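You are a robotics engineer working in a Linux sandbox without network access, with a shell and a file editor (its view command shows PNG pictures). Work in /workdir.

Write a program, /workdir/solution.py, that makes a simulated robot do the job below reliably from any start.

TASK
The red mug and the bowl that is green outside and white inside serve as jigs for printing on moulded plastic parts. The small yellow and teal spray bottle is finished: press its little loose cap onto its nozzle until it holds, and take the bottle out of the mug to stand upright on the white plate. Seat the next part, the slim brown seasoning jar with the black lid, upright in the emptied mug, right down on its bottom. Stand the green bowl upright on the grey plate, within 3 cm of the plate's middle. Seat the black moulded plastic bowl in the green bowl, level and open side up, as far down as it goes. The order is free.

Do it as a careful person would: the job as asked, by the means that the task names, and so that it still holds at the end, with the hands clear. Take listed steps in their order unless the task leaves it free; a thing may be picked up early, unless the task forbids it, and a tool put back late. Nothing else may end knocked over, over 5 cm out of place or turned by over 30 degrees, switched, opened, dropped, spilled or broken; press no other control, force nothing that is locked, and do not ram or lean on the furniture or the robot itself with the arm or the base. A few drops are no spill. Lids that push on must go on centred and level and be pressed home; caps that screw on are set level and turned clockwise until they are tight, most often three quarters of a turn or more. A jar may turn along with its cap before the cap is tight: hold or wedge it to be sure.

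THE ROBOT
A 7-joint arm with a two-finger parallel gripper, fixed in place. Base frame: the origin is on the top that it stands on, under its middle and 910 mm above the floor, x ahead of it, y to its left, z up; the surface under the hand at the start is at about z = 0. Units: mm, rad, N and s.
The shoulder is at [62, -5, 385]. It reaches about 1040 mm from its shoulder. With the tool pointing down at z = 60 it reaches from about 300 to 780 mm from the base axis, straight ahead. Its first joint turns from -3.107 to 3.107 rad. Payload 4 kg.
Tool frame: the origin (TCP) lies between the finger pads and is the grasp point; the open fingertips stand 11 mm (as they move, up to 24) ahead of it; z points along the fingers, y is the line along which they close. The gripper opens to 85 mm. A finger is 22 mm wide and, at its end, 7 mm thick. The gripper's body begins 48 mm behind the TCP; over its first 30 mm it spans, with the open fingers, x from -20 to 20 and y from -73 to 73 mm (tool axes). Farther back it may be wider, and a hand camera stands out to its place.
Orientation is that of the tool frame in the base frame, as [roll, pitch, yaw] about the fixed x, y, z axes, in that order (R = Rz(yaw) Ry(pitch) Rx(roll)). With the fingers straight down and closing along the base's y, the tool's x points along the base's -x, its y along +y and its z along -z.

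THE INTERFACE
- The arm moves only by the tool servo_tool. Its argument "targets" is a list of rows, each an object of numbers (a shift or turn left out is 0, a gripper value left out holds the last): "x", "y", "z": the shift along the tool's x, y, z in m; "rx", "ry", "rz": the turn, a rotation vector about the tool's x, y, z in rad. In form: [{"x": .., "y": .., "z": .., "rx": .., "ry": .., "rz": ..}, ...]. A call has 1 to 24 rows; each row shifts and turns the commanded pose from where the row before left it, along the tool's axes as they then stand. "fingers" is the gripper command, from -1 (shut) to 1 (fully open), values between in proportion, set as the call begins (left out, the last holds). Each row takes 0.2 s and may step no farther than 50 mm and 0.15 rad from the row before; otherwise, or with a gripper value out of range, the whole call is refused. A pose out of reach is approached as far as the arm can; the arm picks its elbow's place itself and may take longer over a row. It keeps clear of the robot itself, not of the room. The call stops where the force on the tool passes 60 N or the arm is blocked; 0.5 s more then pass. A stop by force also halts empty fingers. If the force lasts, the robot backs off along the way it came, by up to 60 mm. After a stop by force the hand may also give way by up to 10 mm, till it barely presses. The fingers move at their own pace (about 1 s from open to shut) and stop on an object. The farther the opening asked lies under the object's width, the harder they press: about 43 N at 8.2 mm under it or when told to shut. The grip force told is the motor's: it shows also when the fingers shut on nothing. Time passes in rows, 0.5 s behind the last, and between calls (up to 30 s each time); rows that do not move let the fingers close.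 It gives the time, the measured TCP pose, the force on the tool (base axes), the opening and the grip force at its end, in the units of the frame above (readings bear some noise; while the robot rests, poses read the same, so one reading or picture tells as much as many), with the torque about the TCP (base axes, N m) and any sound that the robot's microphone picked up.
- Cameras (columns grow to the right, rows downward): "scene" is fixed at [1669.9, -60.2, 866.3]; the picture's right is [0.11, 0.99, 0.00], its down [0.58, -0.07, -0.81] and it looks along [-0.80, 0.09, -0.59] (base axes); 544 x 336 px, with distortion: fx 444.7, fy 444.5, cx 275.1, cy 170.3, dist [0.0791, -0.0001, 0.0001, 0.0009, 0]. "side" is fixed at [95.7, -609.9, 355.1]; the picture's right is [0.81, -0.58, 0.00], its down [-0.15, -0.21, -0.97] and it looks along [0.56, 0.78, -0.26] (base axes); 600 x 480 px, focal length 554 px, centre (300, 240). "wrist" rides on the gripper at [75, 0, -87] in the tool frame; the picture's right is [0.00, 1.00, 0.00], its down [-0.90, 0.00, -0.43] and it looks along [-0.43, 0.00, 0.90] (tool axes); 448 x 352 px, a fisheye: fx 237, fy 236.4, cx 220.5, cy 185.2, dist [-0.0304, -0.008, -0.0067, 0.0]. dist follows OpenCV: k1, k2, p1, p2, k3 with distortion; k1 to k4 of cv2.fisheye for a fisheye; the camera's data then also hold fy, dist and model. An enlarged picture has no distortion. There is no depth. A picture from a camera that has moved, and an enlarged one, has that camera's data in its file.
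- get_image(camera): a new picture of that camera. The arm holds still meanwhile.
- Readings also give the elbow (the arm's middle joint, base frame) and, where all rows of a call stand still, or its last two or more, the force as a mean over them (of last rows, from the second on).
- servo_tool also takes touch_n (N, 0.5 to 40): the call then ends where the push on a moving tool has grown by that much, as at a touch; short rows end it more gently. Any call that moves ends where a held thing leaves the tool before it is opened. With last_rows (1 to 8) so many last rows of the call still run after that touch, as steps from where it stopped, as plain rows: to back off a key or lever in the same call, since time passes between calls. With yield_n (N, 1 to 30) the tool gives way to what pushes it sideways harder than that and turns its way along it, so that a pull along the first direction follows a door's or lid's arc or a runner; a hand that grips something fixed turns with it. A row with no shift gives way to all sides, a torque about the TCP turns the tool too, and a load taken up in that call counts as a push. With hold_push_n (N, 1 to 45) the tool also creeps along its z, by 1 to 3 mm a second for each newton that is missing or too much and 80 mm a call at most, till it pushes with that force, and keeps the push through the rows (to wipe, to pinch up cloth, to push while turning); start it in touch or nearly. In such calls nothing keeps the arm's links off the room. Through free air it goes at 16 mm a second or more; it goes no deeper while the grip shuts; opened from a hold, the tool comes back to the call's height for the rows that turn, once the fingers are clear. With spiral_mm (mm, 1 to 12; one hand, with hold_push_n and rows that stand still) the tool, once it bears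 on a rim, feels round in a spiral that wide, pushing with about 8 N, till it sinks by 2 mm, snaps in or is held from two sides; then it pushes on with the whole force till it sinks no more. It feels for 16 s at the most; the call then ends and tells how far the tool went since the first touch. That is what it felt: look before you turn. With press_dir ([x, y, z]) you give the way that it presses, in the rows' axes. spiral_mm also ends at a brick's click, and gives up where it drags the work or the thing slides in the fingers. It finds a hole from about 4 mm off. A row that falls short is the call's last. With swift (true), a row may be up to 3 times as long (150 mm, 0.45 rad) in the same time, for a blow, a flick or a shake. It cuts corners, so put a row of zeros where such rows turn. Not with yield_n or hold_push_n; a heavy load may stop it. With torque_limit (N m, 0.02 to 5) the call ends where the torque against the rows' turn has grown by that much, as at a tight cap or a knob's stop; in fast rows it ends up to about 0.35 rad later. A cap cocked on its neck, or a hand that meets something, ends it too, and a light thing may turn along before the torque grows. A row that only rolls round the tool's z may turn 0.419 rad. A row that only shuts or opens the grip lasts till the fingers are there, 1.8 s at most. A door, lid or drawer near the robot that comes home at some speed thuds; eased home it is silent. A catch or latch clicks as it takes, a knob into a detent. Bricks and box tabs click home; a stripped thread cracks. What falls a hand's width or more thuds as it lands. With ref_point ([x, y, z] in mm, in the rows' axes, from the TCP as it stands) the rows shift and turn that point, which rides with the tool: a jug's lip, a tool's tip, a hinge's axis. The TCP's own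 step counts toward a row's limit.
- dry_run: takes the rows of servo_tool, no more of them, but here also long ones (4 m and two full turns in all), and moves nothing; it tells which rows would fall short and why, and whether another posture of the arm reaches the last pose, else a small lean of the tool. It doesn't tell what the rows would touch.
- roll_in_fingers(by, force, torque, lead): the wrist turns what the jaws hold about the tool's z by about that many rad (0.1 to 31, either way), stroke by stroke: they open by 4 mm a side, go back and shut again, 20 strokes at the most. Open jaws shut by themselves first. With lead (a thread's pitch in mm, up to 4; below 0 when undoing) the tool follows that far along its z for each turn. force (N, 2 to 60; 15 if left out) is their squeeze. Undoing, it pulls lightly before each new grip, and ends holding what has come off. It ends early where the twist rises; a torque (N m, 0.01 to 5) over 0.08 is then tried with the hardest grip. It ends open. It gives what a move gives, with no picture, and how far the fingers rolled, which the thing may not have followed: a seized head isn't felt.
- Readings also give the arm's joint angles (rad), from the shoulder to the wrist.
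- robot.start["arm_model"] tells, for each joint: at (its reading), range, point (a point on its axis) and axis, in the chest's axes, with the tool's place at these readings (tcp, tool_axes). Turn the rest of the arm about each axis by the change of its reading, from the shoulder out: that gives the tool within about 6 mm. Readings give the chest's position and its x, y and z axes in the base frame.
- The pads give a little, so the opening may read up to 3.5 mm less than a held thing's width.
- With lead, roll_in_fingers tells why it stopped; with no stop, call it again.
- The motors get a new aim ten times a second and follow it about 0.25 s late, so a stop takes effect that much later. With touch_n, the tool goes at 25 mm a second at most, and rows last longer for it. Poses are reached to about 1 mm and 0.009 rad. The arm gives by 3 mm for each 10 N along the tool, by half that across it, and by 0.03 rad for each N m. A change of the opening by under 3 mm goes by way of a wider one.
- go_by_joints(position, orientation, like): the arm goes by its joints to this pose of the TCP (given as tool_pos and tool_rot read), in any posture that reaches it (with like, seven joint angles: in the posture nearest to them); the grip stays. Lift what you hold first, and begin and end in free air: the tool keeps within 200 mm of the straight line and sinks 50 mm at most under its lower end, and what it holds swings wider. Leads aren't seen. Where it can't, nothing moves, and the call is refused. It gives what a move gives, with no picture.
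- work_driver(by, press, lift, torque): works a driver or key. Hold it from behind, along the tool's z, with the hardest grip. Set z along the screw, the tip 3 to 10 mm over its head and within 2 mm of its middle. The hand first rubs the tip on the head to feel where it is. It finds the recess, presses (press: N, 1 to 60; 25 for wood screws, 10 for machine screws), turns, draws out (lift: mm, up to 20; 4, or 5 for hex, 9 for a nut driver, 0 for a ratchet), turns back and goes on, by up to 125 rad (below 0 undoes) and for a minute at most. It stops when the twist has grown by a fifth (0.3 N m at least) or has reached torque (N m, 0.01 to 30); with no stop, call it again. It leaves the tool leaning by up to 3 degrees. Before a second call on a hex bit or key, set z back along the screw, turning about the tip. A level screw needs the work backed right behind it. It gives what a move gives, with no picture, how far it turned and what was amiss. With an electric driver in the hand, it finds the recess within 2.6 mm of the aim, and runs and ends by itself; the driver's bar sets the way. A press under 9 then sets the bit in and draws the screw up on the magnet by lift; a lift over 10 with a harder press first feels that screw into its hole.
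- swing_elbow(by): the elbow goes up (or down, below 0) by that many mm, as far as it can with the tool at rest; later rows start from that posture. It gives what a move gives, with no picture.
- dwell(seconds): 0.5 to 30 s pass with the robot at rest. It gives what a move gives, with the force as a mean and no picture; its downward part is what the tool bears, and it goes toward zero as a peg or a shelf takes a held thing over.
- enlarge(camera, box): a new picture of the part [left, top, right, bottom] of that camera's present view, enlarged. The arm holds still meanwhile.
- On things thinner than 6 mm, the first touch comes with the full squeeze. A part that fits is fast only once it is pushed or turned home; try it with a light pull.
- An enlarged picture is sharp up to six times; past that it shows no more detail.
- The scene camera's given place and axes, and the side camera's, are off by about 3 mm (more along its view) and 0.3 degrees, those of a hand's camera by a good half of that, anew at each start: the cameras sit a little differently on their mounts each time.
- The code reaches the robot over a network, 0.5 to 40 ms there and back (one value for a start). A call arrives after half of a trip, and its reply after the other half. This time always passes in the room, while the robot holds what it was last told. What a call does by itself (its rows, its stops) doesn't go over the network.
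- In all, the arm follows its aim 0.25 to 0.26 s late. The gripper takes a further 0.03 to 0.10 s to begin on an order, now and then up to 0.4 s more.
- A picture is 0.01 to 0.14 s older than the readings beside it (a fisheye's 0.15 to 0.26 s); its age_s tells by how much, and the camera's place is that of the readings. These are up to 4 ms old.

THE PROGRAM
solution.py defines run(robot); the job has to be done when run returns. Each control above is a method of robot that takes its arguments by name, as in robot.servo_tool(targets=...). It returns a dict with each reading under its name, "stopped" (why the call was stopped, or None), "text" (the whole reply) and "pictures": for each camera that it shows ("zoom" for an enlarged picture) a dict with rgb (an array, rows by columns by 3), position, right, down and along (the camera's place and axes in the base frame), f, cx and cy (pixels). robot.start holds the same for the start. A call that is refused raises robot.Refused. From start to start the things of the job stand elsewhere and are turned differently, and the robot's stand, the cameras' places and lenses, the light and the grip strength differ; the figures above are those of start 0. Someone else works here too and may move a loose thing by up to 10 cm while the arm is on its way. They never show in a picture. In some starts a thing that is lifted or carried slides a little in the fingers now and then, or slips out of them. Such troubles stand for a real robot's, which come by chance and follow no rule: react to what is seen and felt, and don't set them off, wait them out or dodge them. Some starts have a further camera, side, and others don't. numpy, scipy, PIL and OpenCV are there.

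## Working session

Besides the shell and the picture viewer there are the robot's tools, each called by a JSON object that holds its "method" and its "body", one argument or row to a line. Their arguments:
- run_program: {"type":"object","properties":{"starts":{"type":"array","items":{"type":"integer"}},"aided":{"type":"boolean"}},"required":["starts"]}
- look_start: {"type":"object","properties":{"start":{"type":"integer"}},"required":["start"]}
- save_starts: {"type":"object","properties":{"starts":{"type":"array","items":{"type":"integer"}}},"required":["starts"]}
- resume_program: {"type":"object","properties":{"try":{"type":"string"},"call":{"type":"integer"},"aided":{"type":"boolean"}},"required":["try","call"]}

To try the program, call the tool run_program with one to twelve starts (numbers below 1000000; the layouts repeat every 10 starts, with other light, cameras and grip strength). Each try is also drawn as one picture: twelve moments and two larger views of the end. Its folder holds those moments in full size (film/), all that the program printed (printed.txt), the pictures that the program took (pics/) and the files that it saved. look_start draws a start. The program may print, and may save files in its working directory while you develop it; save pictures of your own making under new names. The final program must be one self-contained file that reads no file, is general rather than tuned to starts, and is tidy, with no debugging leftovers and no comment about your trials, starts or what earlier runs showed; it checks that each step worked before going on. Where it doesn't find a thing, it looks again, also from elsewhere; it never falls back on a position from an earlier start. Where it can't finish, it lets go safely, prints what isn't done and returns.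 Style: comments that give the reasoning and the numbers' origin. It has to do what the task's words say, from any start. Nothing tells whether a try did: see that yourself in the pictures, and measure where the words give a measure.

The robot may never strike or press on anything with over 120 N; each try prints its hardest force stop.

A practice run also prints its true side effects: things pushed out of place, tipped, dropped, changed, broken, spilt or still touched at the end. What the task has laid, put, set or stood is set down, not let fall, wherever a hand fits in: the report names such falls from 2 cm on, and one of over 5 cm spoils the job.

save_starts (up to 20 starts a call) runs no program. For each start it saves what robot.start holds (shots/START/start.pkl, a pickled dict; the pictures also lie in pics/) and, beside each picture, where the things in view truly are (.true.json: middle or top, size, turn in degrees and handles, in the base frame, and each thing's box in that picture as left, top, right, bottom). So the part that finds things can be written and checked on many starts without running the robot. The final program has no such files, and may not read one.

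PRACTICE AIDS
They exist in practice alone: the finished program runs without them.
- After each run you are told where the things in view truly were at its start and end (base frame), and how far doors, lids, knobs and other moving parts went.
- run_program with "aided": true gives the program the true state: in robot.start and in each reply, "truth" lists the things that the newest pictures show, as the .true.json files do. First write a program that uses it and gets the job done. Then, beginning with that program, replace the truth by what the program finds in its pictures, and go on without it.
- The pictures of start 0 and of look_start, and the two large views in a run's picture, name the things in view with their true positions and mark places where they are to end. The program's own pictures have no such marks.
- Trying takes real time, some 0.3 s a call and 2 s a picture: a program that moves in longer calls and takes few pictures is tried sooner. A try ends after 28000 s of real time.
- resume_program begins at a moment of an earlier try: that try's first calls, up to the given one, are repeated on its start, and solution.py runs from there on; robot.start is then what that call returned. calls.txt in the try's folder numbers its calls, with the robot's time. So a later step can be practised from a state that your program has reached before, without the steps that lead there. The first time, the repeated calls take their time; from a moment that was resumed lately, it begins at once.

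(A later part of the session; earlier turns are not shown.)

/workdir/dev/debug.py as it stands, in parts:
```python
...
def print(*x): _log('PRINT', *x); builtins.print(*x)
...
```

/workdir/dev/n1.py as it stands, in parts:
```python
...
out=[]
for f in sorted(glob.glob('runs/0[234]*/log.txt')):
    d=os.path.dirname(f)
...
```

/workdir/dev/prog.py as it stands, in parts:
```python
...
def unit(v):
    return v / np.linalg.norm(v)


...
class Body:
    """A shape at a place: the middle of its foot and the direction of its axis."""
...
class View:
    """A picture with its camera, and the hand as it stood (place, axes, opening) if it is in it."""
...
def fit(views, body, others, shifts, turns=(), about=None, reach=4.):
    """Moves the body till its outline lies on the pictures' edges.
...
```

View /workdir/dev/z252.png

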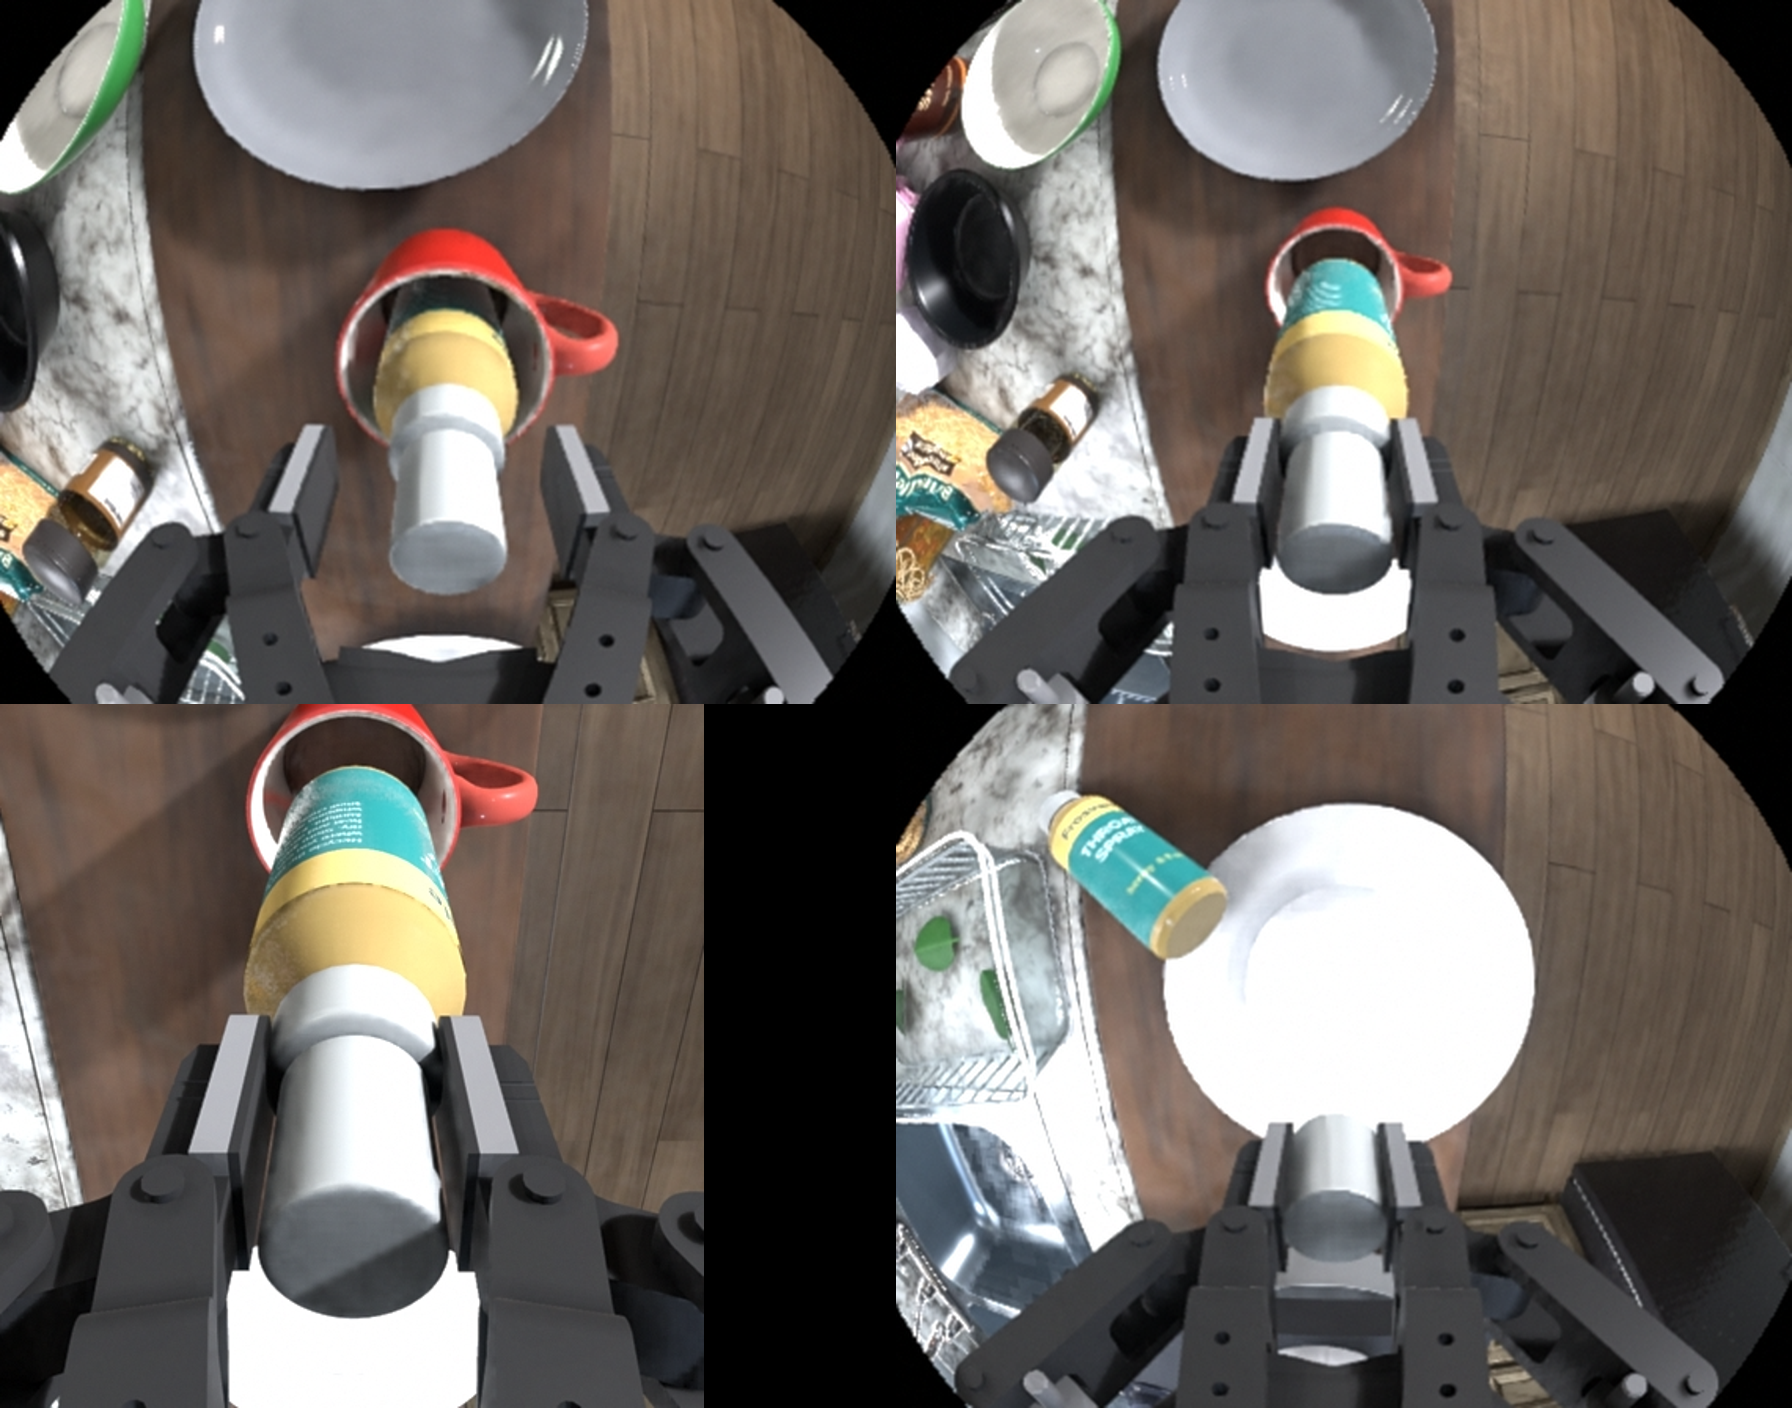

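```bash
cd /workdir && grep -h -H "!!! SLID" runs/*/log.txt | cut -c1-200 | sed 's#runs/##; s#/log.txt##' | awk '{$1=$1};1' | grep -v "^02[5-9]\|^030\|^039\|^033" | head -120; echo; grep -H "left the fingers" runs/*/log.txt runs/*/printed.txt | grep -v RAISES | cut -c1-120
```

```text
009_start1041: !!! SLID cereal bowl [ 0. 61. 53.] [ 1. 63. 50.] 4 0 11.7 stopped in row 2: the force on the tool changed by as much as was asked; the commanded pose now lies on the row'
009_start32: !!! SLID cereal bowl [ 1. 61. 55.] [ 1. 63. 52.] 4 0 11.0 stopped in row 2: the force on the tool changed by as much as was asked; the commanded pose now lies on the row's
009_start33: !!! SLID lid [ 0. -0. 12.] [ 6. -0. 17.] 0 27 50.0 None [682.4 -70.2 187. ]
009_start33: !!! SLID cereal bowl [-0. 62. 50.] [-0. 56. 50.] 3 0 29.6 None [796.4 -27. 73.4]
009_start34: !!! SLID lid [-1. 0. 13.] [-5. -2. 13.] 2 0 50.4 None [634.9 -22. 179.8]
009_start34: !!! SLID cereal bowl [ 1. 61. 57.] [ 0. 64. 53.] 5 0 10.9 stopped in row 2: the force on the tool changed by as much as was asked; the commanded pose now lies on the row's
009_start34: !!! SLID black plastic bowl [-2. 61. 71.] [-1. 66. 63.] 4 4 5.2 stopped in row 2: the force on the tool changed by as much as was asked; the commanded pose now lies on the
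009_start35: !!! SLID cereal bowl [-1. 61. 53.] [ 1. 63. 50.] 5 0 11.2 stopped in row 2: the force on the tool changed by as much as was asked; the commanded pose now lies on the row's
009_start37: !!! SLID seasoning jar [-7. 1. 51.] [-10. 1. 52.] 3 0 85.2 None [672.7 -25.2 121.7]
009_start38: !!! SLID lid [ 1. 0. 15.] [ 1. 0. 11.] 0 0 23.9 None [668.1 102.8 226.5]
009_start38: !!! SLID throat spray bottle [-1. 1. 71.] [-0. 24. 68.] 1 10 60.0 None [507.3 10. 153.4]
009_start38: !!! SLID cereal bowl [ 2. 61. 58.] [ 1. 62. 54.] 4 0 10.3 stopped in row 2: the force on the tool changed by as much as was asked; the commanded pose now lies on the row's
009_start39: !!! SLID lid [ 0. -1. 14.] [ 4. 1. 18.] 0 19 49.9 None [731.5 -20.9 188.7]
009_start39: !!! SLID black plastic bowl [ 3. 60. 61.] [ 2. 59. 69.] 4 5 2.8 None [822.6 33.9 157.5]
009_start39: !!! SLID black plastic bowl [ 2. 59. 69.] [ 2. 62. 65.] 5 2 3.1 stopped in row 2: the force on the tool changed by as much as was asked; the commanded pose now lies on the
009_start39: !!! SLID black plastic bowl [ 2. 62. 65.] [ 1. 64. 62.] 2 2 29.9 None [823.4 35.3 107.8]
009_start5042: !!! SLID throat spray bottle [-2. 1. 74.] [-4. -0. 79.] 1 2 30.7 None [334.9 -16. 270.9]
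009_start5042: !!! SLID throat spray bottle [-4. -0. 79.] [-7. -1. 79.] 2 0 59.7 None [334.6 -18.2 161.1]
009_start5042: !!! SLID black plastic bowl [ 0. -50. 116.] [ 44. -56. 120.] 1 0 0.0 stopped in row 3: the held thing left the tool; the commanded pose is now the measured one [719.5 24
009_start5042: !!! SLID black plastic bowl [ 44. -56. 120.] [ 148. -147. 45.] 0 0 0.0 None [853.3 175.6 108.9]
011_start62: 88 !!! SLID lid [-0.1 0.2 15.5] -> [-2.5 0.5 5.3] tilt 0 at [728.0, 97.0, 168.0]
011_start64:141 !!! SLID lid [-0.2 -0.2 13.3] -> [-2.5 0.1 5.5] tilt 1 at [625.0, 98.0, 168.0]
011_start64:210 !!! SLID throat spray bottle [-0.8 0.8 77.1] -> [-1. -0.4 81.1] tilt 0 at [451.0, -12.0, 114.0]
011_start64:282 !!! SLID black plastic bowl [ 2.9 58.5 63.5] -> [ 2. 58.3 69.1] tilt 1 at [790.0, 7.0, 139.0]
011_start64:289 !!! SLID black plastic bowl [ 1.4 57.3 70. ] -> [ 1.6 61. 66.1] tilt 4 at [795.0, 7.0, 64.0]
011_start69:185 !!! SLID seasoning jar [-1.2 0.6 53.5] -> [-0.2 0.4 58.6] tilt 1 at [663.0, -18.0, 192.0]
013_start72: 95 !!! SLID cereal bowl [ 1.1 61.1 55.1] -> [ 0.3 57.4 62.1] tilt 1 at [890.0, 13.0, 61.0]
013_start74:161 !!! SLID black plastic bowl [ -0.7 -38.9 118.1] -> [ 45.8 -96.7 145.6] tilt 0 at [548.0, 271.0, 30.0]
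013_start77: 97 !!! SLID cereal bowl [ 0.1 60.8 57.5] -> [ 0.4 56.5 66.2] tilt 1 at [840.0, 10.0, 162.0]
013_start82: 99 !!! SLID cereal bowl [ -6.6 -62.7 53. ] -> [ -8.3 -58.1 59.5] tilt 1 at [889.0, 6.0, 64.0]
016_start63: 24 !!! SLID cereal bowl [-0.6 63.7 51.1] -> [ -4.3 -18.6 118.6] tilt 0 at [790.0, 135.0, 34.0]
016_start63:154 !!! SLID cereal bowl [ 0.7 64. 49.9] -> [ 1. 62.2 53. ] tilt 4 at [790.0, 134.0, 161.0]
016_start63:188 !!! SLID black plastic bowl [-1.1 59.7 59.3] -> [ -1. 43.3 118. ] tilt 0 at [703.0, 272.0, 30.0]
016_start63:215 !!! SLID cereal bowl [ 0.8 62.9 50.5] -> [ 1. 61.7 54.5] tilt 4 at [786.0, 134.0, 160.0]
016_start63:288 !!! SLID cereal bowl [ 0.4 62.8 50.5] -> [ 0.9 61.8 54. ] tilt 3 at [788.0, 133.0, 162.0]
016_start63:355 !!! SLID cereal bowl [ 0.3 63.1 50.8] -> [ 0.1 61.6 54.3] tilt 4 at [791.0, 133.0, 158.0]
016_start63:387 !!! SLID black plastic bowl [ 0.4 59.9 59.8] -> [ 0.3 -4.8 174.7] tilt 0 at [681.0, 273.0, 30.0]
016_start72:210 !!! SLID black plastic bowl [-1.2 60.6 60.6] -> [-2.3 53.3 78.4] tilt 8 at [762.0, 301.0, 141.0]
016_start72:219 !!! SLID black plastic bowl [-3. 53.9 77.9] -> [-3.7 59.5 71.4] tilt 2 at [763.0, 302.0, 31.0]
016_start74: 24 !!! SLID cereal bowl [ 0.2 63.4 51. ] -> [ 0.6 58.7 61.3] tilt 4 at [796.0, 199.0, 151.0]
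016_start74: 90 !!! SLID cereal bowl [-0.4 63.7 51.4] -> [ -7.3 -10.8 165.7] tilt 0 at [753.0, 191.0, 34.0]
016_start74:121 !!! SLID black plastic bowl [ 3.4 -59. 60.6] -> [ 1.9 -58.6 64. ] tilt 1 at [642.0, 326.0, 55.0]
016_start74:152 !!! SLID cereal bowl [-0. 63.4 50.8] -> [-0.4 61.1 54.4] tilt 4 at [750.0, 190.0, 158.0]
016_start74:190 !!! SLID black plastic bowl [ 1.4 -59.1 61.1] -> [ 2.2 -58.3 66.2] tilt 2 at [650.0, 335.0, 72.0]
016_start74:228 !!! SLID cereal bowl [ 1.5 63.6 50.3] -> [ 0.9 61.6 55.4] tilt 4 at [754.0, 190.0, 156.0]
016_start74:303 !!! SLID cereal bowl [ 1.3 63. 51. ] -> [ 1.1 61.3 55.6] tilt 4 at [755.0, 191.0, 158.0]
016_start74:374 !!! SLID cereal bowl [ 1. 63.7 50.5] -> [ 1. 5.3 167.7] tilt 0 at [729.0, 185.0, 34.0]
016_start75: 25 !!! SLID cereal bowl [-0.2 63. 51.1] -> [-0.3 61.5 54.5] tilt 3 at [849.0, 200.0, 159.0]
016_start75:167 !!! SLID cereal bowl [-0.5 63.4 51.2] -> [-0.4 61.7 55.2] tilt 3 at [853.0, 198.0, 159.0]
016_start75:237 !!! SLID cereal bowl [ 0.6 63. 50.8] -> [ 1. 12.9 91.7] tilt 49 at [818.0, 192.0, 110.0]
016_start75:241 !!! SLID cereal bowl [ 0.5 13.4 91.3] -> [ 0.1 64.2 48. ] tilt 1 at [848.0, 196.0, 46.0]
016_start75:242 !!! SLID cereal bowl [ 0.1 64.2 48. ] -> [ 0. 61.8 56.3] tilt 4 at [854.0, 197.0, 46.0]
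016_start75:308 !!! SLID cereal bowl [ 0.2 63.6 50.4] -> [ 0.3 62.2 53.7] tilt 3 at [858.0, 199.0, 160.0]
016_start75:378 !!! SLID cereal bowl [ 1. 62.8 51.2] -> [ 0.8 61.7 55. ] tilt 4 at [862.0, 198.0, 160.0]
016_start77: 24 !!! SLID cereal bowl [ 0.6 63.1 50.3] -> [ 0.4 60.8 54.5] tilt 4 at [849.0, 199.0, 158.0]
016_start77: 92 !!! SLID cereal bowl [ 1. 63. 51.] -> [ 0.1 61.6 54.6] tilt 4 at [853.0, 201.0, 159.0]
016_start77:130 !!! SLID black plastic bowl [ 1.2 -59.1 60.2] -> [ 0.3 -58. 67. ] tilt 2 at [714.0, 304.0, 129.0]
016_start77:170 !!! SLID cereal bowl [-0.3 63.2 50.3] -> [-0.3 60.9 54.3] tilt 4 at [869.0, 224.0, 161.0]
016_start77:244 !!! SLID cereal bowl [ 0.2 63.2 49.7] -> [ 0.2 61.3 54.3] tilt 4 at [872.0, 226.0, 158.0]
016_start77:316 !!! SLID cereal bowl [ 0.4 63.4 51.3] -> [ -4.1 -47.5 131.1] tilt 9 at [794.0, 208.0, 39.0]
016_start77:376 !!! SLID cereal bowl [ 0.7 63.2 50.8] -> [ 2.1 61.2 55.5] tilt 5 at [799.0, 209.0, 159.0]
016_start77:383 !!! SLID cereal bowl [ 1.8 60.7 55.7] -> [-0.9 57.6 62.6] tilt 1 at [801.0, 205.0, 52.0]
016_start77:412 !!! SLID black plastic bowl [ 4.6 -59.5 59.9] -> [-12.7 49.3 131.8] tilt 34 at [640.0, 265.0, 56.0]
016_start77:413 !!! SLID black plastic bowl [-12.7 49.3 131.8] -> [ 9.8 65.6 152.9] tilt 2 at [652.0, 244.0, 31.0]
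016_start82:104 !!! SLID cereal bowl [ 0.5 63.5 51.4] -> [ 0.7 61. 55.7] tilt 4 at [853.0, 182.0, 158.0]
016_start82:136 !!! SLID black plastic bowl [ 3.5 59.5 59.8] -> [ 2.9 58.4 65.6] tilt 2 at [761.0, 305.0, 150.0]
016_start82:170 !!! SLID cereal bowl [ 0.6 63.4 51. ] -> [ 4.3 24.4 115.1] tilt 0 at [836.0, 181.0, 34.0]
016_start82:235 !!! SLID cereal bowl [-1. 63.3 50.5] -> [-1.3 61.8 55.1] tilt 4 at [834.0, 183.0, 157.0]
016_start82:301 !!! SLID cereal bowl [-1.8 63. 51.4] -> [-1.6 61.2 56.4] tilt 4 at [835.0, 177.0, 157.0]
016_start82:372 !!! SLID cereal bowl [-1.4 62.7 50.6] -> [-1.9 61.8 54.7] tilt 4 at [838.0, 180.0, 160.0]
017_start63:127 !!! SLID cereal bowl [ 0. 60.7 43.1] -> [-0.2 61.2 47.1] tilt 1 at [854.0, 152.0, 160.0]
017_start63:161 !!! SLID cereal bowl [-0.5 60.9 44.2] -> [ 0.3 60.9 48.1] tilt 1 at [859.0, 151.0, 158.0]
017_start63:170 !!! SLID cereal bowl [-0.6 61.5 49.3] -> [ 0.7 61.8 52.8] tilt 1 at [855.0, 153.0, 42.0]
017_start72:243 !!! SLID cereal bowl [-0. 60. 42.5] -> [-0.1 61.2 46.8] tilt 1 at [903.0, 199.0, 152.0]
017_start74: 64 !!! SLID cereal bowl [ 0.3 61.4 44.4] -> [-0.2 61.3 48.6] tilt 1 at [804.0, 203.0, 123.0]
017_start74: 65 !!! SLID cereal bowl [-0.2 61.3 48.6] -> [ 0.2 61.9 53. ] tilt 1 at [807.0, 204.0, 54.0]
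017_start74:130 !!! SLID cereal bowl [ 1.4 60.1 44.4] -> [ -8.2 -94.9 112.7] tilt 46 at [680.0, 175.0, 48.0]
017_start74:229 !!! SLID cereal bowl [ 1. 61.2 44.4] -> [-0.4 12.5 91.7] tilt 46 at [774.0, 196.0, 99.0]
017_start74:297 !!! SLID cereal bowl [ 0.5 61.2 44.5] -> [ 12.9 -58.9 131.7] tilt 24 at [719.0, 199.0, 47.0]
017_start74:298 !!! SLID cereal bowl [ 12.9 -58.9 131.7] -> [-10.3 -77.4 130.4] tilt 10 at [704.0, 173.0, 39.0]
017_start75:161 !!! SLID cereal bowl [-0.3 61.1 43.9] -> [ 0.1 2.9 95.4] tilt 53 at [817.0, 192.0, 95.0]
017_start77: 90 !!! SLID cereal bowl [ 0.1 60.4 44. ] -> [ -5.1 -109.8 108.2] tilt 47 at [718.0, 174.0, 50.0]
017_start77:224 !!! SLID cereal bowl [-0. 60.1 44. ] -> [-0.1 61.8 49. ] tilt 1 at [859.0, 201.0, 158.0]
017_start77:258 !!! SLID cereal bowl [-0.1 60.2 43.9] -> [ -2.3 -91.3 129.3] tilt 0 at [740.0, 181.0, 34.0]
017_start82:309 !!! SLID cereal bowl [-0.9 60.6 45. ] -> [ 2.4 5.9 88.1] tilt 50 at [868.0, 199.0, 105.0]
017_start82:314 !!! SLID cereal bowl [ 2.7 6. 88.1] -> [ 2.9 9.7 87.8] tilt 48 at [873.0, 201.0, 50.0]
019_start63:111 !!! SLID throat spray bottle [-0.9 0.2 77.7] -> [-1. 0.6 82.7] tilt 0 at [678.0, -72.0, 208.0]
019_start63:162 !!! SLID seasoning jar [-0.8 0.2 54. ] -> [-1.4 -0.8 50.2] tilt 0 at [544.0, 189.0, 196.0]
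019_start63:468 !!! SLID throat spray bottle [-0.3 -0.4 76.7] -> [-0.7 0.1 82.5] tilt 0 at [681.0, -65.0, 207.0]
019_start63:520 !!! SLID seasoning jar [-1.1 -0.5 53.1] -> [-0.7 -0.2 57. ] tilt 0 at [543.0, 191.0, 191.0]
019_start63:594 !!! SLID throat spray bottle [-0.9 -0.4 77. ] -> [-1.1 -0.4 81.9] tilt 1 at [683.0, -69.0, 197.0]
019_start63:597 !!! SLID throat spray bottle [-0.8 0.2 81.5] -> [-1. 0.4 97.9] tilt 1 at [680.0, -68.0, 83.0]
019_start64:487 !!! SLID throat spray bottle [-0.6 -0. 77. ] -> [ -2.3 2.2 209.6] tilt 0 at [628.0, -20.0, 83.0]
019_start64:601 !!! SLID throat spray bottle [-0.8 0.7 76.9] -> [-0.5 0.3 82.1] tilt 0 at [628.0, -20.0, 212.0]
019_start74:292 !!! SLID seasoning jar [ 2.7 1.1 53.7] -> [ 2.5 0.3 57.1] tilt 1 at [501.0, 179.0, 68.0]
019_start74:476 !!! SLID throat spray bottle [ 1.4 0.4 77.6] -> [ -2.1 -6.9 203.1] tilt 0 at [629.0, -11.0, 83.0]
019_start74:520 !!! SLID seasoning jar [ 2. 1.3 53.6] -> [ 2.3 0.6 58.4] tilt 0 at [502.0, 175.0, 189.0]
020_start97: 26 !!! SLID lid [-1.7 -0.4 17.4] -> [-1.8 -0.1 13.6] tilt 0 at [670.0, 98.0, 201.0]
021_start100:158 !!! SLID throat spray bottle [ -0. 0.4 123.8] -> [ 0.5 3.9 123.2] tilt 2 at [465.0, -78.0, 83.0]
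021_start101:316 !!! SLID cereal bowl [-23.8 66.7 34.6] -> [-26. 66.9 38.2] tilt 1 at [837.0, 8.0, 204.0]
021_start101:317 !!! SLID cereal bowl [-26. 66.9 38.2] -> [-36. 58.9 48.6] tilt 8 at [713.0, -5.0, 186.0]
021_start101:323 !!! SLID cereal bowl [-35.7 59.4 49.4] -> [-38.9 58.2 54.6] tilt 4 at [849.0, 209.0, 134.0]
021_start101:373 !!! SLID cereal bowl [-24.5 -66.6 34.7] -> [-37. -59. 47.9] tilt 11 at [713.0, -32.0, 193.0]
021_start101:451 !!! SLID cereal bowl [-28.9 -65.7 36.5] -> [-31. -64.7 39.1] tilt 5 at [837.0, 8.0, 240.0]
021_start101:494 !!! SLID cereal bowl [-27.7 66.1 36.9] -> [-37.7 59.1 46.2] tilt 6 at [843.0, 13.0, 190.0]
021_start101:675 !!! SLID black plastic bowl [ 1.8 58.9 60.9] -> [ 1.5 58.9 66.3] tilt 1 at [738.0, -88.0, 205.0]
021_start101:707 !!! SLID black plastic bowl [ 1.9 58.5 66.1] -> [ 1. 54.4 77.1] tilt 6 at [711.0, 314.0, 232.0]
021_start101:710 !!! SLID black plastic bowl [ 0.3 54.5 76.4] -> [ 1.2 59.7 70.5] tilt 1 at [717.0, 317.0, 30.0]
021_start101:767 !!! SLID black plastic bowl [ 0.9 58.7 60.9] -> [ 0.7 58.7 68.2] tilt 0 at [818.0, 8.0, 195.0]
021_start101:771 !!! SLID black plastic bowl [ 1.2 58.3 68.4] -> [ 0.8 54.1 77.4] tilt 5 at [822.0, 11.0, 234.0]
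021_start101:772 !!! SLID black plastic bowl [ 0.8 54.1 77.4] -> [ 16.3 29. 280.4] tilt 4 at [789.0, 274.0, 33.0]
021_start101:883 !!! SLID black plastic bowl [ 2.8 58.5 61.5] -> [ 1.8 58.5 65.9] tilt 4 at [823.0, 11.0, 206.0]
021_start101:888 !!! SLID black plastic bowl [ 1.8 59. 66.4] -> [ 0.7 57. 72.9] tilt 1 at [822.0, 10.0, 199.0]
021_start101:894 !!! SLID black plastic bowl [ 1.2 56.8 73.6] -> [ 0.4 38.7 89.9] tilt 16 at [734.0, -83.0, 179.0]
021_start101:898 !!! SLID black plastic bowl [ 0.5 37.5 90.2] -> [ 4.9 3.3 301.9] tilt 31 at [809.0, 265.0, 52.0]
021_start103:134 !!! SLID throat spray bottle [-1.3 0.1 76.7] -> [-2. 0.2 81. ] tilt 1 at [475.0, -17.0, 191.0]
021_start103:304 !!! SLID cereal bowl [-27.4 -64. 34.6] -> [-24.5 -66.9 33.8] tilt 3 at [850.0, -81.0, 78.0]
021_start103:322 !!! SLID cereal bowl [-24.2 -66.6 34.3] -> [-27.3 -66.5 39.1] tilt 2 at [854.0, -80.0, 65.0]
021_start103:330 !!! SLID cereal bowl [-27.5 -66.6 39.5] -> [-37.7 -59.1 49.2] tilt 8 at [851.0, -84.0, 194.0]
022_start111:216 !!! SLID cereal bowl [ 0.9 60. 57.7] -> [ 0.4 57.7 61.4] tilt 1 at [841.0, 11.0, 70.0]

runs/011_start63/log.txt:124 PRINT Trouble: the thing left the fingers
runs/011_start64/log.txt:175 PRINT Trouble: the thing left the fingers
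runs/013_start74/log.txt:104 PRINT Trouble: the thing left the fingers
runs/013_start74/log.txt:161 PRINT Trouble: the thing left the fingers
runs/013_start75/log.txt:102 PRINT Trouble: the thing left the fingers
runs/013_start75/log.txt:158 PRINT Trouble: the thing left the fingers
runs/016_start63/log.txt: 24 PRINT the thing left the fingers
runs/016_start63/log.txt:188 PRINT the thing left the fingers
runs/016_start63/log.txt:387 PRINT the thing left the fingers
runs/016_start74/log.txt: 90 PRINT the thing left the fingers
runs/016_start74/log.txt:374 PRINT the thing left the fingers
runs/016_start77/log.txt:316 PRINT the thing left the fingers
runs/016_start77/log.txt:413 PRINT the thing left the fingers
runs/016_start82/log.txt:170 PRINT the thing left the fingers
runs/017_start74/log.txt:130 PRINT the thing left the fingers
runs/017_start74/log.txt:298 PRINT the thing left the fingers
runs/017_start77/log.txt: 90 PRINT the thing left the fingers
runs/017_start77/log.txt:258 PRINT the thing left the fingers
runs/019_start64/log.txt:487 PRINT the thing left the fingers
runs/019_start74/log.txt:476 PRINT the thing left the fingers
runs/021_start100/log.txt:158 PRINT Trouble: the thing left the fingers
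runs/021_start101/log.txt:772     PRINT On the way back: the thing left the fingers
runs/021_start101/log.txt:898     PRINT On the way back: the thing left the fingers
runs/021_start105/log.txt:268 PRINT Trouble: the thing left the fingers
runs/022_start111/log.txt:182 PRINT Trouble: the thing left the fingers
runs/022_start112/log.txt:301 PRINT Trouble: the thing left the fingers
runs/022_start116/log.txt: 96 PRINT Trouble: the thing left the fingers
runs/022_start116/log.txt:200 PRINT Trouble: the thing left the fingers
runs/022_start119/log.txt:229 PRINT Trouble: the thing left the fingers
runs/022_start119/log.txt:253 PRINT Trouble: the thing left the fingers
runs/028_start216/log.txt: 26 PRINT Trouble: the thing left the fingers
runs/030_start207/log.txt: 99 PRINT Trouble: the thing left the fingers
runs/030_start214/log.txt:234 PRINT Trouble: the thing left the fingers
runs/031_start122/log.txt: 64 PRINT Trouble: the thing left the fingers
runs/031_start122/log.txt:201 PRINT Trouble: the thing left the fingers
runs/031_start123/log.txt:249 PRINT Trouble: the thing left the fingers
runs/031_start127/log.txt: 58 PRINT Trouble: the thing left the fingers
runs/033_start142/log.txt:153 PRINT Trouble: the thing left the fingers
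runs/033_start145/log.txt:117 PRINT Trouble: the thing left the fingers
runs/034_start155/log.txt:250 PRINT Trouble: the thing left the fingers
runs/034_start157/log.txt:191 PRINT Trouble: the thing left the fingers
runs/035_start163/log.txt: 57 PRINT Trouble: the thing left the fingers
runs/035_start163/log.txt:180 PRINT Trouble: the thing left the fingers
runs/038_start171/log.txt:416 PRINT Trouble: the thing left the fingers
runs/038_start174/log.txt:202 PRINT Trouble: the thing left the fingers
runs/038_start177/log.txt: 58 PRINT Trouble: the thing left the fingers
runs/038_start177/log.txt:213 PRINT Trouble: the thing left the fingers
runs/039_start171/log.txt:282 PRINT Trouble: the thing left the fingers
runs/039_start174/log.txt:235 PRINT Trouble: the thing left the fingers
runs/039_start182/log.txt:232 PRINT Trouble: the thing left the fingers
runs/039_start186/log.txt:153 PRINT Trouble: the thing left the fingers
runs/046_start194/log.txt:195 PRINT Trouble: the thing left the fingers
runs/011_start63/printed.txt:Trouble: the thing left the fingers
runs/011_start64/printed.txt:Trouble: the thing left the fingers
runs/013_start74/printed.txt:Trouble: the thing left the fingers
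runs/013_start74/printed.txt:Trouble: the thing left the fingers
runs/013_start75/printed.txt:Trouble: the thing left the fingers
runs/013_start75/printed.txt:Trouble: the thing left the fingers
runs/021_start100/printed.txt:Trouble: the thing left the fingers
runs/021_start101/printed.txt:On the way back: the thing left the fingers
runs/021_start101/printed.txt:On the way back: the thing left the fingers
runs/021_start105/printed.txt:Trouble: the thing left the fingers
runs/022_start111/printed.txt:Trouble: the thing left the fingers
runs/022_start112/printed.txt:Trouble: the thing left the fingers
runs/022_start116/printed.txt:Trouble: the thing left the fingers
runs/022_start116/printed.txt:Trouble: the thing left the fingers
runs/022_start119/printed.txt:Trouble: the thing left the fingers
runs/022_start119/printed.txt:Trouble: the thing left the fingers
runs/023_start200/printed.txt:Trouble: the thing left the fingers
runs/023_start204/printed.txt:Trouble: the thing left the fingers
runs/023_start204/printed.txt:Trouble: the thing left the fingers
runs/023_start207/printed.txt:Trouble: the thing left the fingers
runs/023_start209/printed.txt:Trouble: the thing left the fingers
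runs/023_start209/printed.txt:Trouble: the thing left the fingers
runs/024_start214/printed.txt:Trouble: the thing left the fingers
runs/024_start214/printed.txt:Trouble: the thing left the fingers
runs/024_start214/printed.txt:Trouble: the thing left the fingers
runs/024_start217/printed.txt:Trouble: the thing left the fingers
runs/028_start216/printed.txt:Trouble: the thing left the fingers
runs/030_start207/printed.txt:Trouble: the thing left the fingers
runs/030_start214/printed.txt:Trouble: the thing left the fingers
runs/031_start122/printed.txt:Trouble: the thing left the fingers
runs/031_start122/printed.txt:Trouble: the thing left the fingers
runs/031_start123/printed.txt:Trouble: the thing left the fingers
runs/031_start127/printed.txt:Trouble: the thing left the fingers
runs/033_start142/printed.txt:Trouble: the thing left the fingers
runs/033_start145/printed.txt:Trouble: the thing left the fingers
runs/034_start155/printed.txt:Trouble: the thing left the fingers
runs/034_start157/printed.txt:Trouble: the thing left the fingers
runs/035_start163/printed.txt:Trouble: the thing left the fingers
runs/035_start163/printed.txt:Trouble: the thing left the fingers
runs/036_start225/printed.txt:Trouble: the thing left the fingers
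runs/036_start227/printed.txt:Trouble: the thing left the fingers
runs/038_start171/printed.txt:Trouble: the thing left the fingers
runs/038_start174/printed.txt:Trouble: the thing left the fingers
runs/038_start177/printed.txt:Trouble: the thing left the fingers
runs/038_start177/printed.txt:Trouble: the thing left the fingers
runs/039_start171/printed.txt:Trouble: the thing left the fingers
runs/039_start174/printed.txt:Trouble: the thing left the fingers
runs/039_start182/printed.txt:Trouble: the thing left the fingers
runs/039_start186/printed.txt:Trouble: the thing left the fingers
runs/046_start194/printed.txt:Trouble: the thing left the fingers
runs/047_start250/printed.txt:Trouble: the thing left the fingers
```

```bash
cd /workdir && cat > solution.py <<'E'
def run(robot):
    s = robot.start
    print("pose", s["tool_pos"], s["tool_rot"], s["ft_force"], s["gripper_width"], s["stopped"])
    print(s["text"][:600])
    r = robot.get_image(camera="wrist")
    t = r.get("truth")
    for x in (t.get("things", t) if isinstance(t, dict) else t or []):
        if x["name"] in ("lid", "throat spray bottle"):
            print(x["name"], x["centre"], x.get("tilt"))
E
```

```text
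(no output)
```

{"method": "resume_program", "body": {
  "try": "047_start252",
  "call": 61,
  "aided": true
}}

```text
start 252: the program ran to its end; ended at 91 s after 1 calls; force stops 0; side effects: throat spray is still touched; picture: runs/048_start252/film.png
truly, at the start (base frame, mm): throat spray bottle middle [730.0, -20.0, 83.0], turned 0.0 degrees; small serving plate middle [335.0, -17.0, 13.0], turned -172.0 degrees; seasoning jar middle [604.0, 231.0, 63.0], turned -104.0 degrees; mug middle [730.0, -38.0, 48.0], turned -90.0 degrees; cereal bowl middle [900.0, 200.0, 34.0], turned 0.0 degrees; side plate middle [890.0, 10.0, 10.0], turned 0.0 degrees; black plastic bowl middle [762.0, 307.0, 30.0], turned 0.0 degrees; seasoning jar flip lid middle [604.0, 231.0, 130.0], turned to -0.0 degrees (shut 0.0, open 150.0); clear salad tub middle [360.0, 317.0, 43.0], turned 95.0 degrees; spinach leaf middle [390.0, 313.0, 8.0], turned 90.0 degrees; bag of shredded cheese middle [544.0, 438.0, 54.0]; spinach leaf middle [328.0, 246.0, 9.0], turned 21.0 degrees; spinach leaf middle [338.0, 398.0, 9.0], turned 160.0 degrees; crumpled clear bag middle [678.0, 437.0, 41.0]; lid middle [720.0, 100.0, 16.0], turned 0.0 degrees
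truly, at the end (base frame, mm): throat spray bottle middle [332.0, -17.0, 185.0], turned -7.0 degrees; small serving plate middle [335.0, -17.0, 13.0], turned -172.0 degrees; seasoning jar middle [604.0, 231.0, 63.0], turned -104.0 degrees; mug middle [730.0, -38.0, 48.0], turned -90.0 degrees; cereal bowl middle [900.0, 200.0, 34.0], turned 0.0 degrees; side plate middle [890.0, 10.0, 10.0], turned 0.0 degrees; black plastic bowl middle [762.0, 307.0, 30.0], turned 0.0 degrees; spinach leaf middle [328.0, 246.0, 9.0], turned 21.0 degrees; seasoning jar flip lid middle [604.0, 231.0, 130.0], turned to -0.0 degrees (shut 0.0, open 150.0); clear salad tub middle [360.0, 317.0, 43.0], turned 95.0 degrees; spinach leaf middle [390.0, 313.0, 8.0], turned 90.0 degrees
truly, parts that move: seasoning jar flip lid turns from 0 (shut) to 150 (open) degrees: -0 at the start, -0 to -0 on the way, -0 at the end; salt canister spout turns from 0 (shut) to 60 (open) degrees: -0 at the start, -0 to -0 on the way, -0 at the end
pose [337.6, -17.7, 281.6] [-3.136, 0.002, 0.002] [-0.3, -0.2, -1.2] 15.7 None
t: 91.2
tool_pos: [337.6, -17.7, 281.6]
tool_rot: [-3.136, 0.002, 0.002]
ft_force: [-0.3, -0.2, -1.2]
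torque: [0.02, 0.03, 0.0]
gripper_width: 15.7
grasp_force: 44.8
joint angles: [-0.218, 0.117, -0.159, 2.194, 0.019, 0.834, 0.049]
elbow: [106.0, -16.7, 805.0]
joints allow a turn about the tool's z of: [3.142, -3.142]
chest position: [-0.1, -0.1, 384.7]
chest axes: [[1.0, 0.0, 0.0], [0.0, 1.0, 0.0], [0.0, 0.0, 1.0]]
throat spray bottle [332.0, -17.0, 185.0] 2
```

{"method": "resume_program", "body": {
  "try": "047_start252",
  "call": 62,
  "aided": true
}}

```text
start 252: the program ran to its end; ended at 92 s after 1 calls; force stops 0; side effects: throat spray is still touched; picture: runs/049_start252/film.png
truly, at the start (base frame, mm): throat spray bottle middle [730.0, -20.0, 83.0], turned 0.0 degrees; small serving plate middle [335.0, -17.0, 13.0], turned -172.0 degrees; seasoning jar middle [604.0, 231.0, 63.0], turned -104.0 degrees; mug middle [730.0, -38.0, 48.0], turned -90.0 degrees; cereal bowl middle [900.0, 200.0, 34.0], turned 0.0 degrees; side plate middle [890.0, 10.0, 10.0], turned 0.0 degrees; black plastic bowl middle [762.0, 307.0, 30.0], turned 0.0 degrees; seasoning jar flip lid middle [604.0, 231.0, 130.0], turned to -0.0 degrees (shut 0.0, open 150.0); clear salad tub middle [360.0, 317.0, 43.0], turned 95.0 degrees; spinach leaf middle [390.0, 313.0, 8.0], turned 90.0 degrees; bag of shredded cheese middle [544.0, 438.0, 54.0]; spinach leaf middle [328.0, 246.0, 9.0], turned 21.0 degrees; spinach leaf middle [338.0, 398.0, 9.0], turned 160.0 degrees; crumpled clear bag middle [678.0, 437.0, 41.0]; lid middle [720.0, 100.0, 16.0], turned 0.0 degrees
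truly, at the end (base frame, mm): throat spray bottle middle [336.0, -11.0, 113.0], turned 0.0 degrees; small serving plate middle [335.0, -17.0, 13.0], turned -172.0 degrees; seasoning jar middle [604.0, 231.0, 63.0], turned -104.0 degrees; mug middle [730.0, -38.0, 48.0], turned -90.0 degrees; cereal bowl middle [900.0, 200.0, 34.0], turned 0.0 degrees; side plate middle [890.0, 10.0, 10.0], turned 0.0 degrees; black plastic bowl middle [762.0, 307.0, 30.0], turned 0.0 degrees; spinach leaf middle [328.0, 246.0, 9.0], turned 21.0 degrees; seasoning jar flip lid middle [604.0, 231.0, 130.0], turned to -0.0 degrees (shut 0.0, open 150.0); clear salad tub middle [360.0, 317.0, 43.0], turned 95.0 degrees; spinach leaf middle [390.0, 313.0, 8.0], turned 90.0 degrees
truly, parts that move: seasoning jar flip lid turns from 0 (shut) to 150 (open) degrees: -0 at the start, -0 to -0 on the way, -0 at the end
pose [339.0, -11.5, 203.2] [-3.136, 0.002, 0.003] [-0.3, -0.1, -1.4] 16.1 None
t: 92.3
tool_pos: [339.0, -11.5, 203.2]
tool_rot: [-3.136, 0.002, 0.003]
ft_force: [-0.3, -0.1, -1.4]
torque: [0.01, 0.01, 0.0]
gripper_width: 16.1
grasp_force: 44.9
joint angles: [-0.166, 0.309, -0.141, 2.32, 0.077, 0.518, -0.033]
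elbow: [185.0, -26.7, 788.0]
joints allow a turn about the tool's z of: [4.712, -4.712]
chest position: [-0.1, -0.1, 384.7]
chest axes: [[1.0, 0.0, 0.0], [0.0, 1.0, 0.0], [0.0, 0.0, 1.0]]
throat spray bottle [336.0, -11.0, 113.0] 1
```

```bash
cd /workdir && cp dev/sol_040.py solution.py && grep -H "!!! SLID throat\|!!! SLID seasoning" runs/0[1-4]*/log.txt | cut -c1-200 | sed 's#runs/##; s#/log.txt##' | awk '{$1=$1};1' | grep -v "^010" ; echo; echo "bottle held, in-hand foot z by try"; for f in runs/0[234]*/log.txt; do x=$(grep "measure_held -> <capped" $f | sed 's/.*inhand \[\([^]]*\)\].*/\1/' | awk '{printf "%s ", $3}'); [ -n "$x" ] && echo "$(dirname $f | cut -c6-) $x"; done | awk '{m=0; for(i=2;i<=NF;i++) if($i>m) m=$i; if (m>155.5) print; n++} END {print n, "tries"}'
```

```text
011_start64:210 !!! SLID throat spray bottle [-0.8 0.8 77.1] -> [-1. -0.4 81.1] tilt 0 at [451.0, -12.0, 114.0]
011_start69:185 !!! SLID seasoning jar [-1.2 0.6 53.5] -> [-0.2 0.4 58.6] tilt 1 at [663.0, -18.0, 192.0]
019_start63:111 !!! SLID throat spray bottle [-0.9 0.2 77.7] -> [-1. 0.6 82.7] tilt 0 at [678.0, -72.0, 208.0]
019_start63:162 !!! SLID seasoning jar [-0.8 0.2 54. ] -> [-1.4 -0.8 50.2] tilt 0 at [544.0, 189.0, 196.0]
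019_start63:468 !!! SLID throat spray bottle [-0.3 -0.4 76.7] -> [-0.7 0.1 82.5] tilt 0 at [681.0, -65.0, 207.0]
019_start63:520 !!! SLID seasoning jar [-1.1 -0.5 53.1] -> [-0.7 -0.2 57. ] tilt 0 at [543.0, 191.0, 191.0]
019_start63:594 !!! SLID throat spray bottle [-0.9 -0.4 77. ] -> [-1.1 -0.4 81.9] tilt 1 at [683.0, -69.0, 197.0]
019_start63:597 !!! SLID throat spray bottle [-0.8 0.2 81.5] -> [-1. 0.4 97.9] tilt 1 at [680.0, -68.0, 83.0]
019_start64:487 !!! SLID throat spray bottle [-0.6 -0. 77. ] -> [ -2.3 2.2 209.6] tilt 0 at [628.0, -20.0, 83.0]
019_start64:601 !!! SLID throat spray bottle [-0.8 0.7 76.9] -> [-0.5 0.3 82.1] tilt 0 at [628.0, -20.0, 212.0]
019_start74:292 !!! SLID seasoning jar [ 2.7 1.1 53.7] -> [ 2.5 0.3 57.1] tilt 1 at [501.0, 179.0, 68.0]
019_start74:476 !!! SLID throat spray bottle [ 1.4 0.4 77.6] -> [ -2.1 -6.9 203.1] tilt 0 at [629.0, -11.0, 83.0]
019_start74:520 !!! SLID seasoning jar [ 2. 1.3 53.6] -> [ 2.3 0.6 58.4] tilt 0 at [502.0, 175.0, 189.0]
021_start100:158 !!! SLID throat spray bottle [ -0. 0.4 123.8] -> [ 0.5 3.9 123.2] tilt 2 at [465.0, -78.0, 83.0]
021_start103:134 !!! SLID throat spray bottle [-1.3 0.1 76.7] -> [-2. 0.2 81. ] tilt 1 at [475.0, -17.0, 191.0]
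022_start119:129 !!! SLID seasoning jar [ 2.2 -0.2 54.6] -> [ 3.2 -0. 50.2] tilt 2 at [733.0, -18.0, 188.0]
035_start160: 62 !!! SLID throat spray bottle [-1.8 -1. 76.3] -> [-1.4 0.4 80.7] tilt 0 at [465.0, -73.0, 191.0]
035_start163: 87 !!! SLID throat spray bottle [ 2. 0.3 82.5] -> [ 3.3 0.3 90.7] tilt 0 at [479.0, -20.0, 110.0]
035_start165: 71 !!! SLID throat spray bottle [-1.3 0.3 76.1] -> [-1.1 0.1 80.7] tilt 1 at [411.0, 11.0, 115.0]
038_start170:143 !!! SLID seasoning jar [ 1.6 0.6 54.6] -> [ 1.4 -0. 57.9] tilt 1 at [683.0, -69.0, 70.0]
038_start174:168 !!! SLID seasoning jar [-0.2 -0.2 53.6] -> [ 0.2 -0.3 58.9] tilt 1 at [563.0, -20.0, 191.0]

bottle held, in-hand foot z by try
021_start103 152.7 152.7 152.8 157.3 151.8 151.8 
022_start112 156.1 156.1 
031_start127 152.7 155.8 
034_start152 152.9 155.9 
035_start160 151.6 156.4 
035_start163 158.6 166.7 
035_start165 152.7 156.4 
039_start189 157.1 157.1 
80 tries
```

```bash
cd /workdir && cat > dev/n3.py <<'E'
import sys,json,numpy as np,glob,os
sys.path.insert(0,'dev')
import prog as P
from PIL import Image
np.set_printoptions(precision=1,suppress=True)
def load(d,k):
    c=json.load(open(f'{d}/pics/{k}.json')); c['rgb']=np.array(Image.open(f'{d}/pics/{k}.png').convert('RGB')); return c
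def hand(c,op):
    r,dn,al=(np.array(c[k]) for k in('right','down','along'))
    y=r; z=P.unit(-.4327*dn*1+.9016*al); x=np.cross(y,z)
    A=np.column_stack([x,y,z]); return np.array(c['position'])-A@P.EYE,A,op
if __name__=='__main__':
    d='runs/047_start252'
    c=load(d,'065_wrist'); h=hand(c,58); v=P.View(c,h)
    b=P.fit([v],P.Body('capped bottle',(730,-20,7)),[],P.FLAT); print('before',h[0],b.foot,b.score)
    c=load(d,'071_wrist'); h=hand(c,30.5); v=P.View(c,h); z=P.View(load(d,'072_zoom'),h,v)
    x,y,zz=h[1].T
    for dz in (153,157,160,164):
        b=P.fit([v,z],P.Body('capped bottle',h[0]+dz*zz),[],[4*x,y,4*zz],[.01*x,.04*y],h[0]+19*zz)
        print(dz,(b.foot-h[0])@h[1],np.degrees(b.tilt),b.score)
    c=load(d,'077_wrist'); h=hand(c,24); v=P.View(c,h); x,y,zz=h[1].T
    for dz in (28,33,38):
        b=P.fit([v],P.Body('cap',h[0]+dz*zz),[],[4*x,y,4*zz]); print('cap',h[0],(b.foot-h[0])@h[1],b.score)
E
python3 dev/n3.py; python3 - <<'E'
from PIL import Image
i=Image.open('/workdir/runs/047_start252/film/07_92s.png'); print(i.size)
w,h=i.size
i.crop((int(w*.2),int(h*.1),int(w*.5),int(h*.7))).resize((int(w*.3*5),int(h*.6*5)),Image.LANCZOS).save('/workdir/dev/z252b.png')
E
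```

```text
before [728.2 -17.4 160. ] [728.8 -18.7   7. ] 0.7748682344448908
153 [  1.2   0.2 152.8] 0.6545654920510643 0.8811770110471784
157 [  1.2   0.2 152.8] 0.6572911048854799 0.8811616211292231
160 [  1.2   0.2 152.8] 0.6591999123250055 0.8811264871207538
164 [ -0.3   0.6 158.8] 1.6797865981694373 0.45879467998805534
cap [336.5 -10.9 195.6] [-0.6 -0.6 21.9] 0.5500240132126398
cap [336.5 -10.9 195.6] [ 1.3 -0.2 34.4] 0.10321148585256106
cap [336.5 -10.9 195.6] [-1.3 -0.2 37.1] 0.1299244675648802
(640, 400)
```

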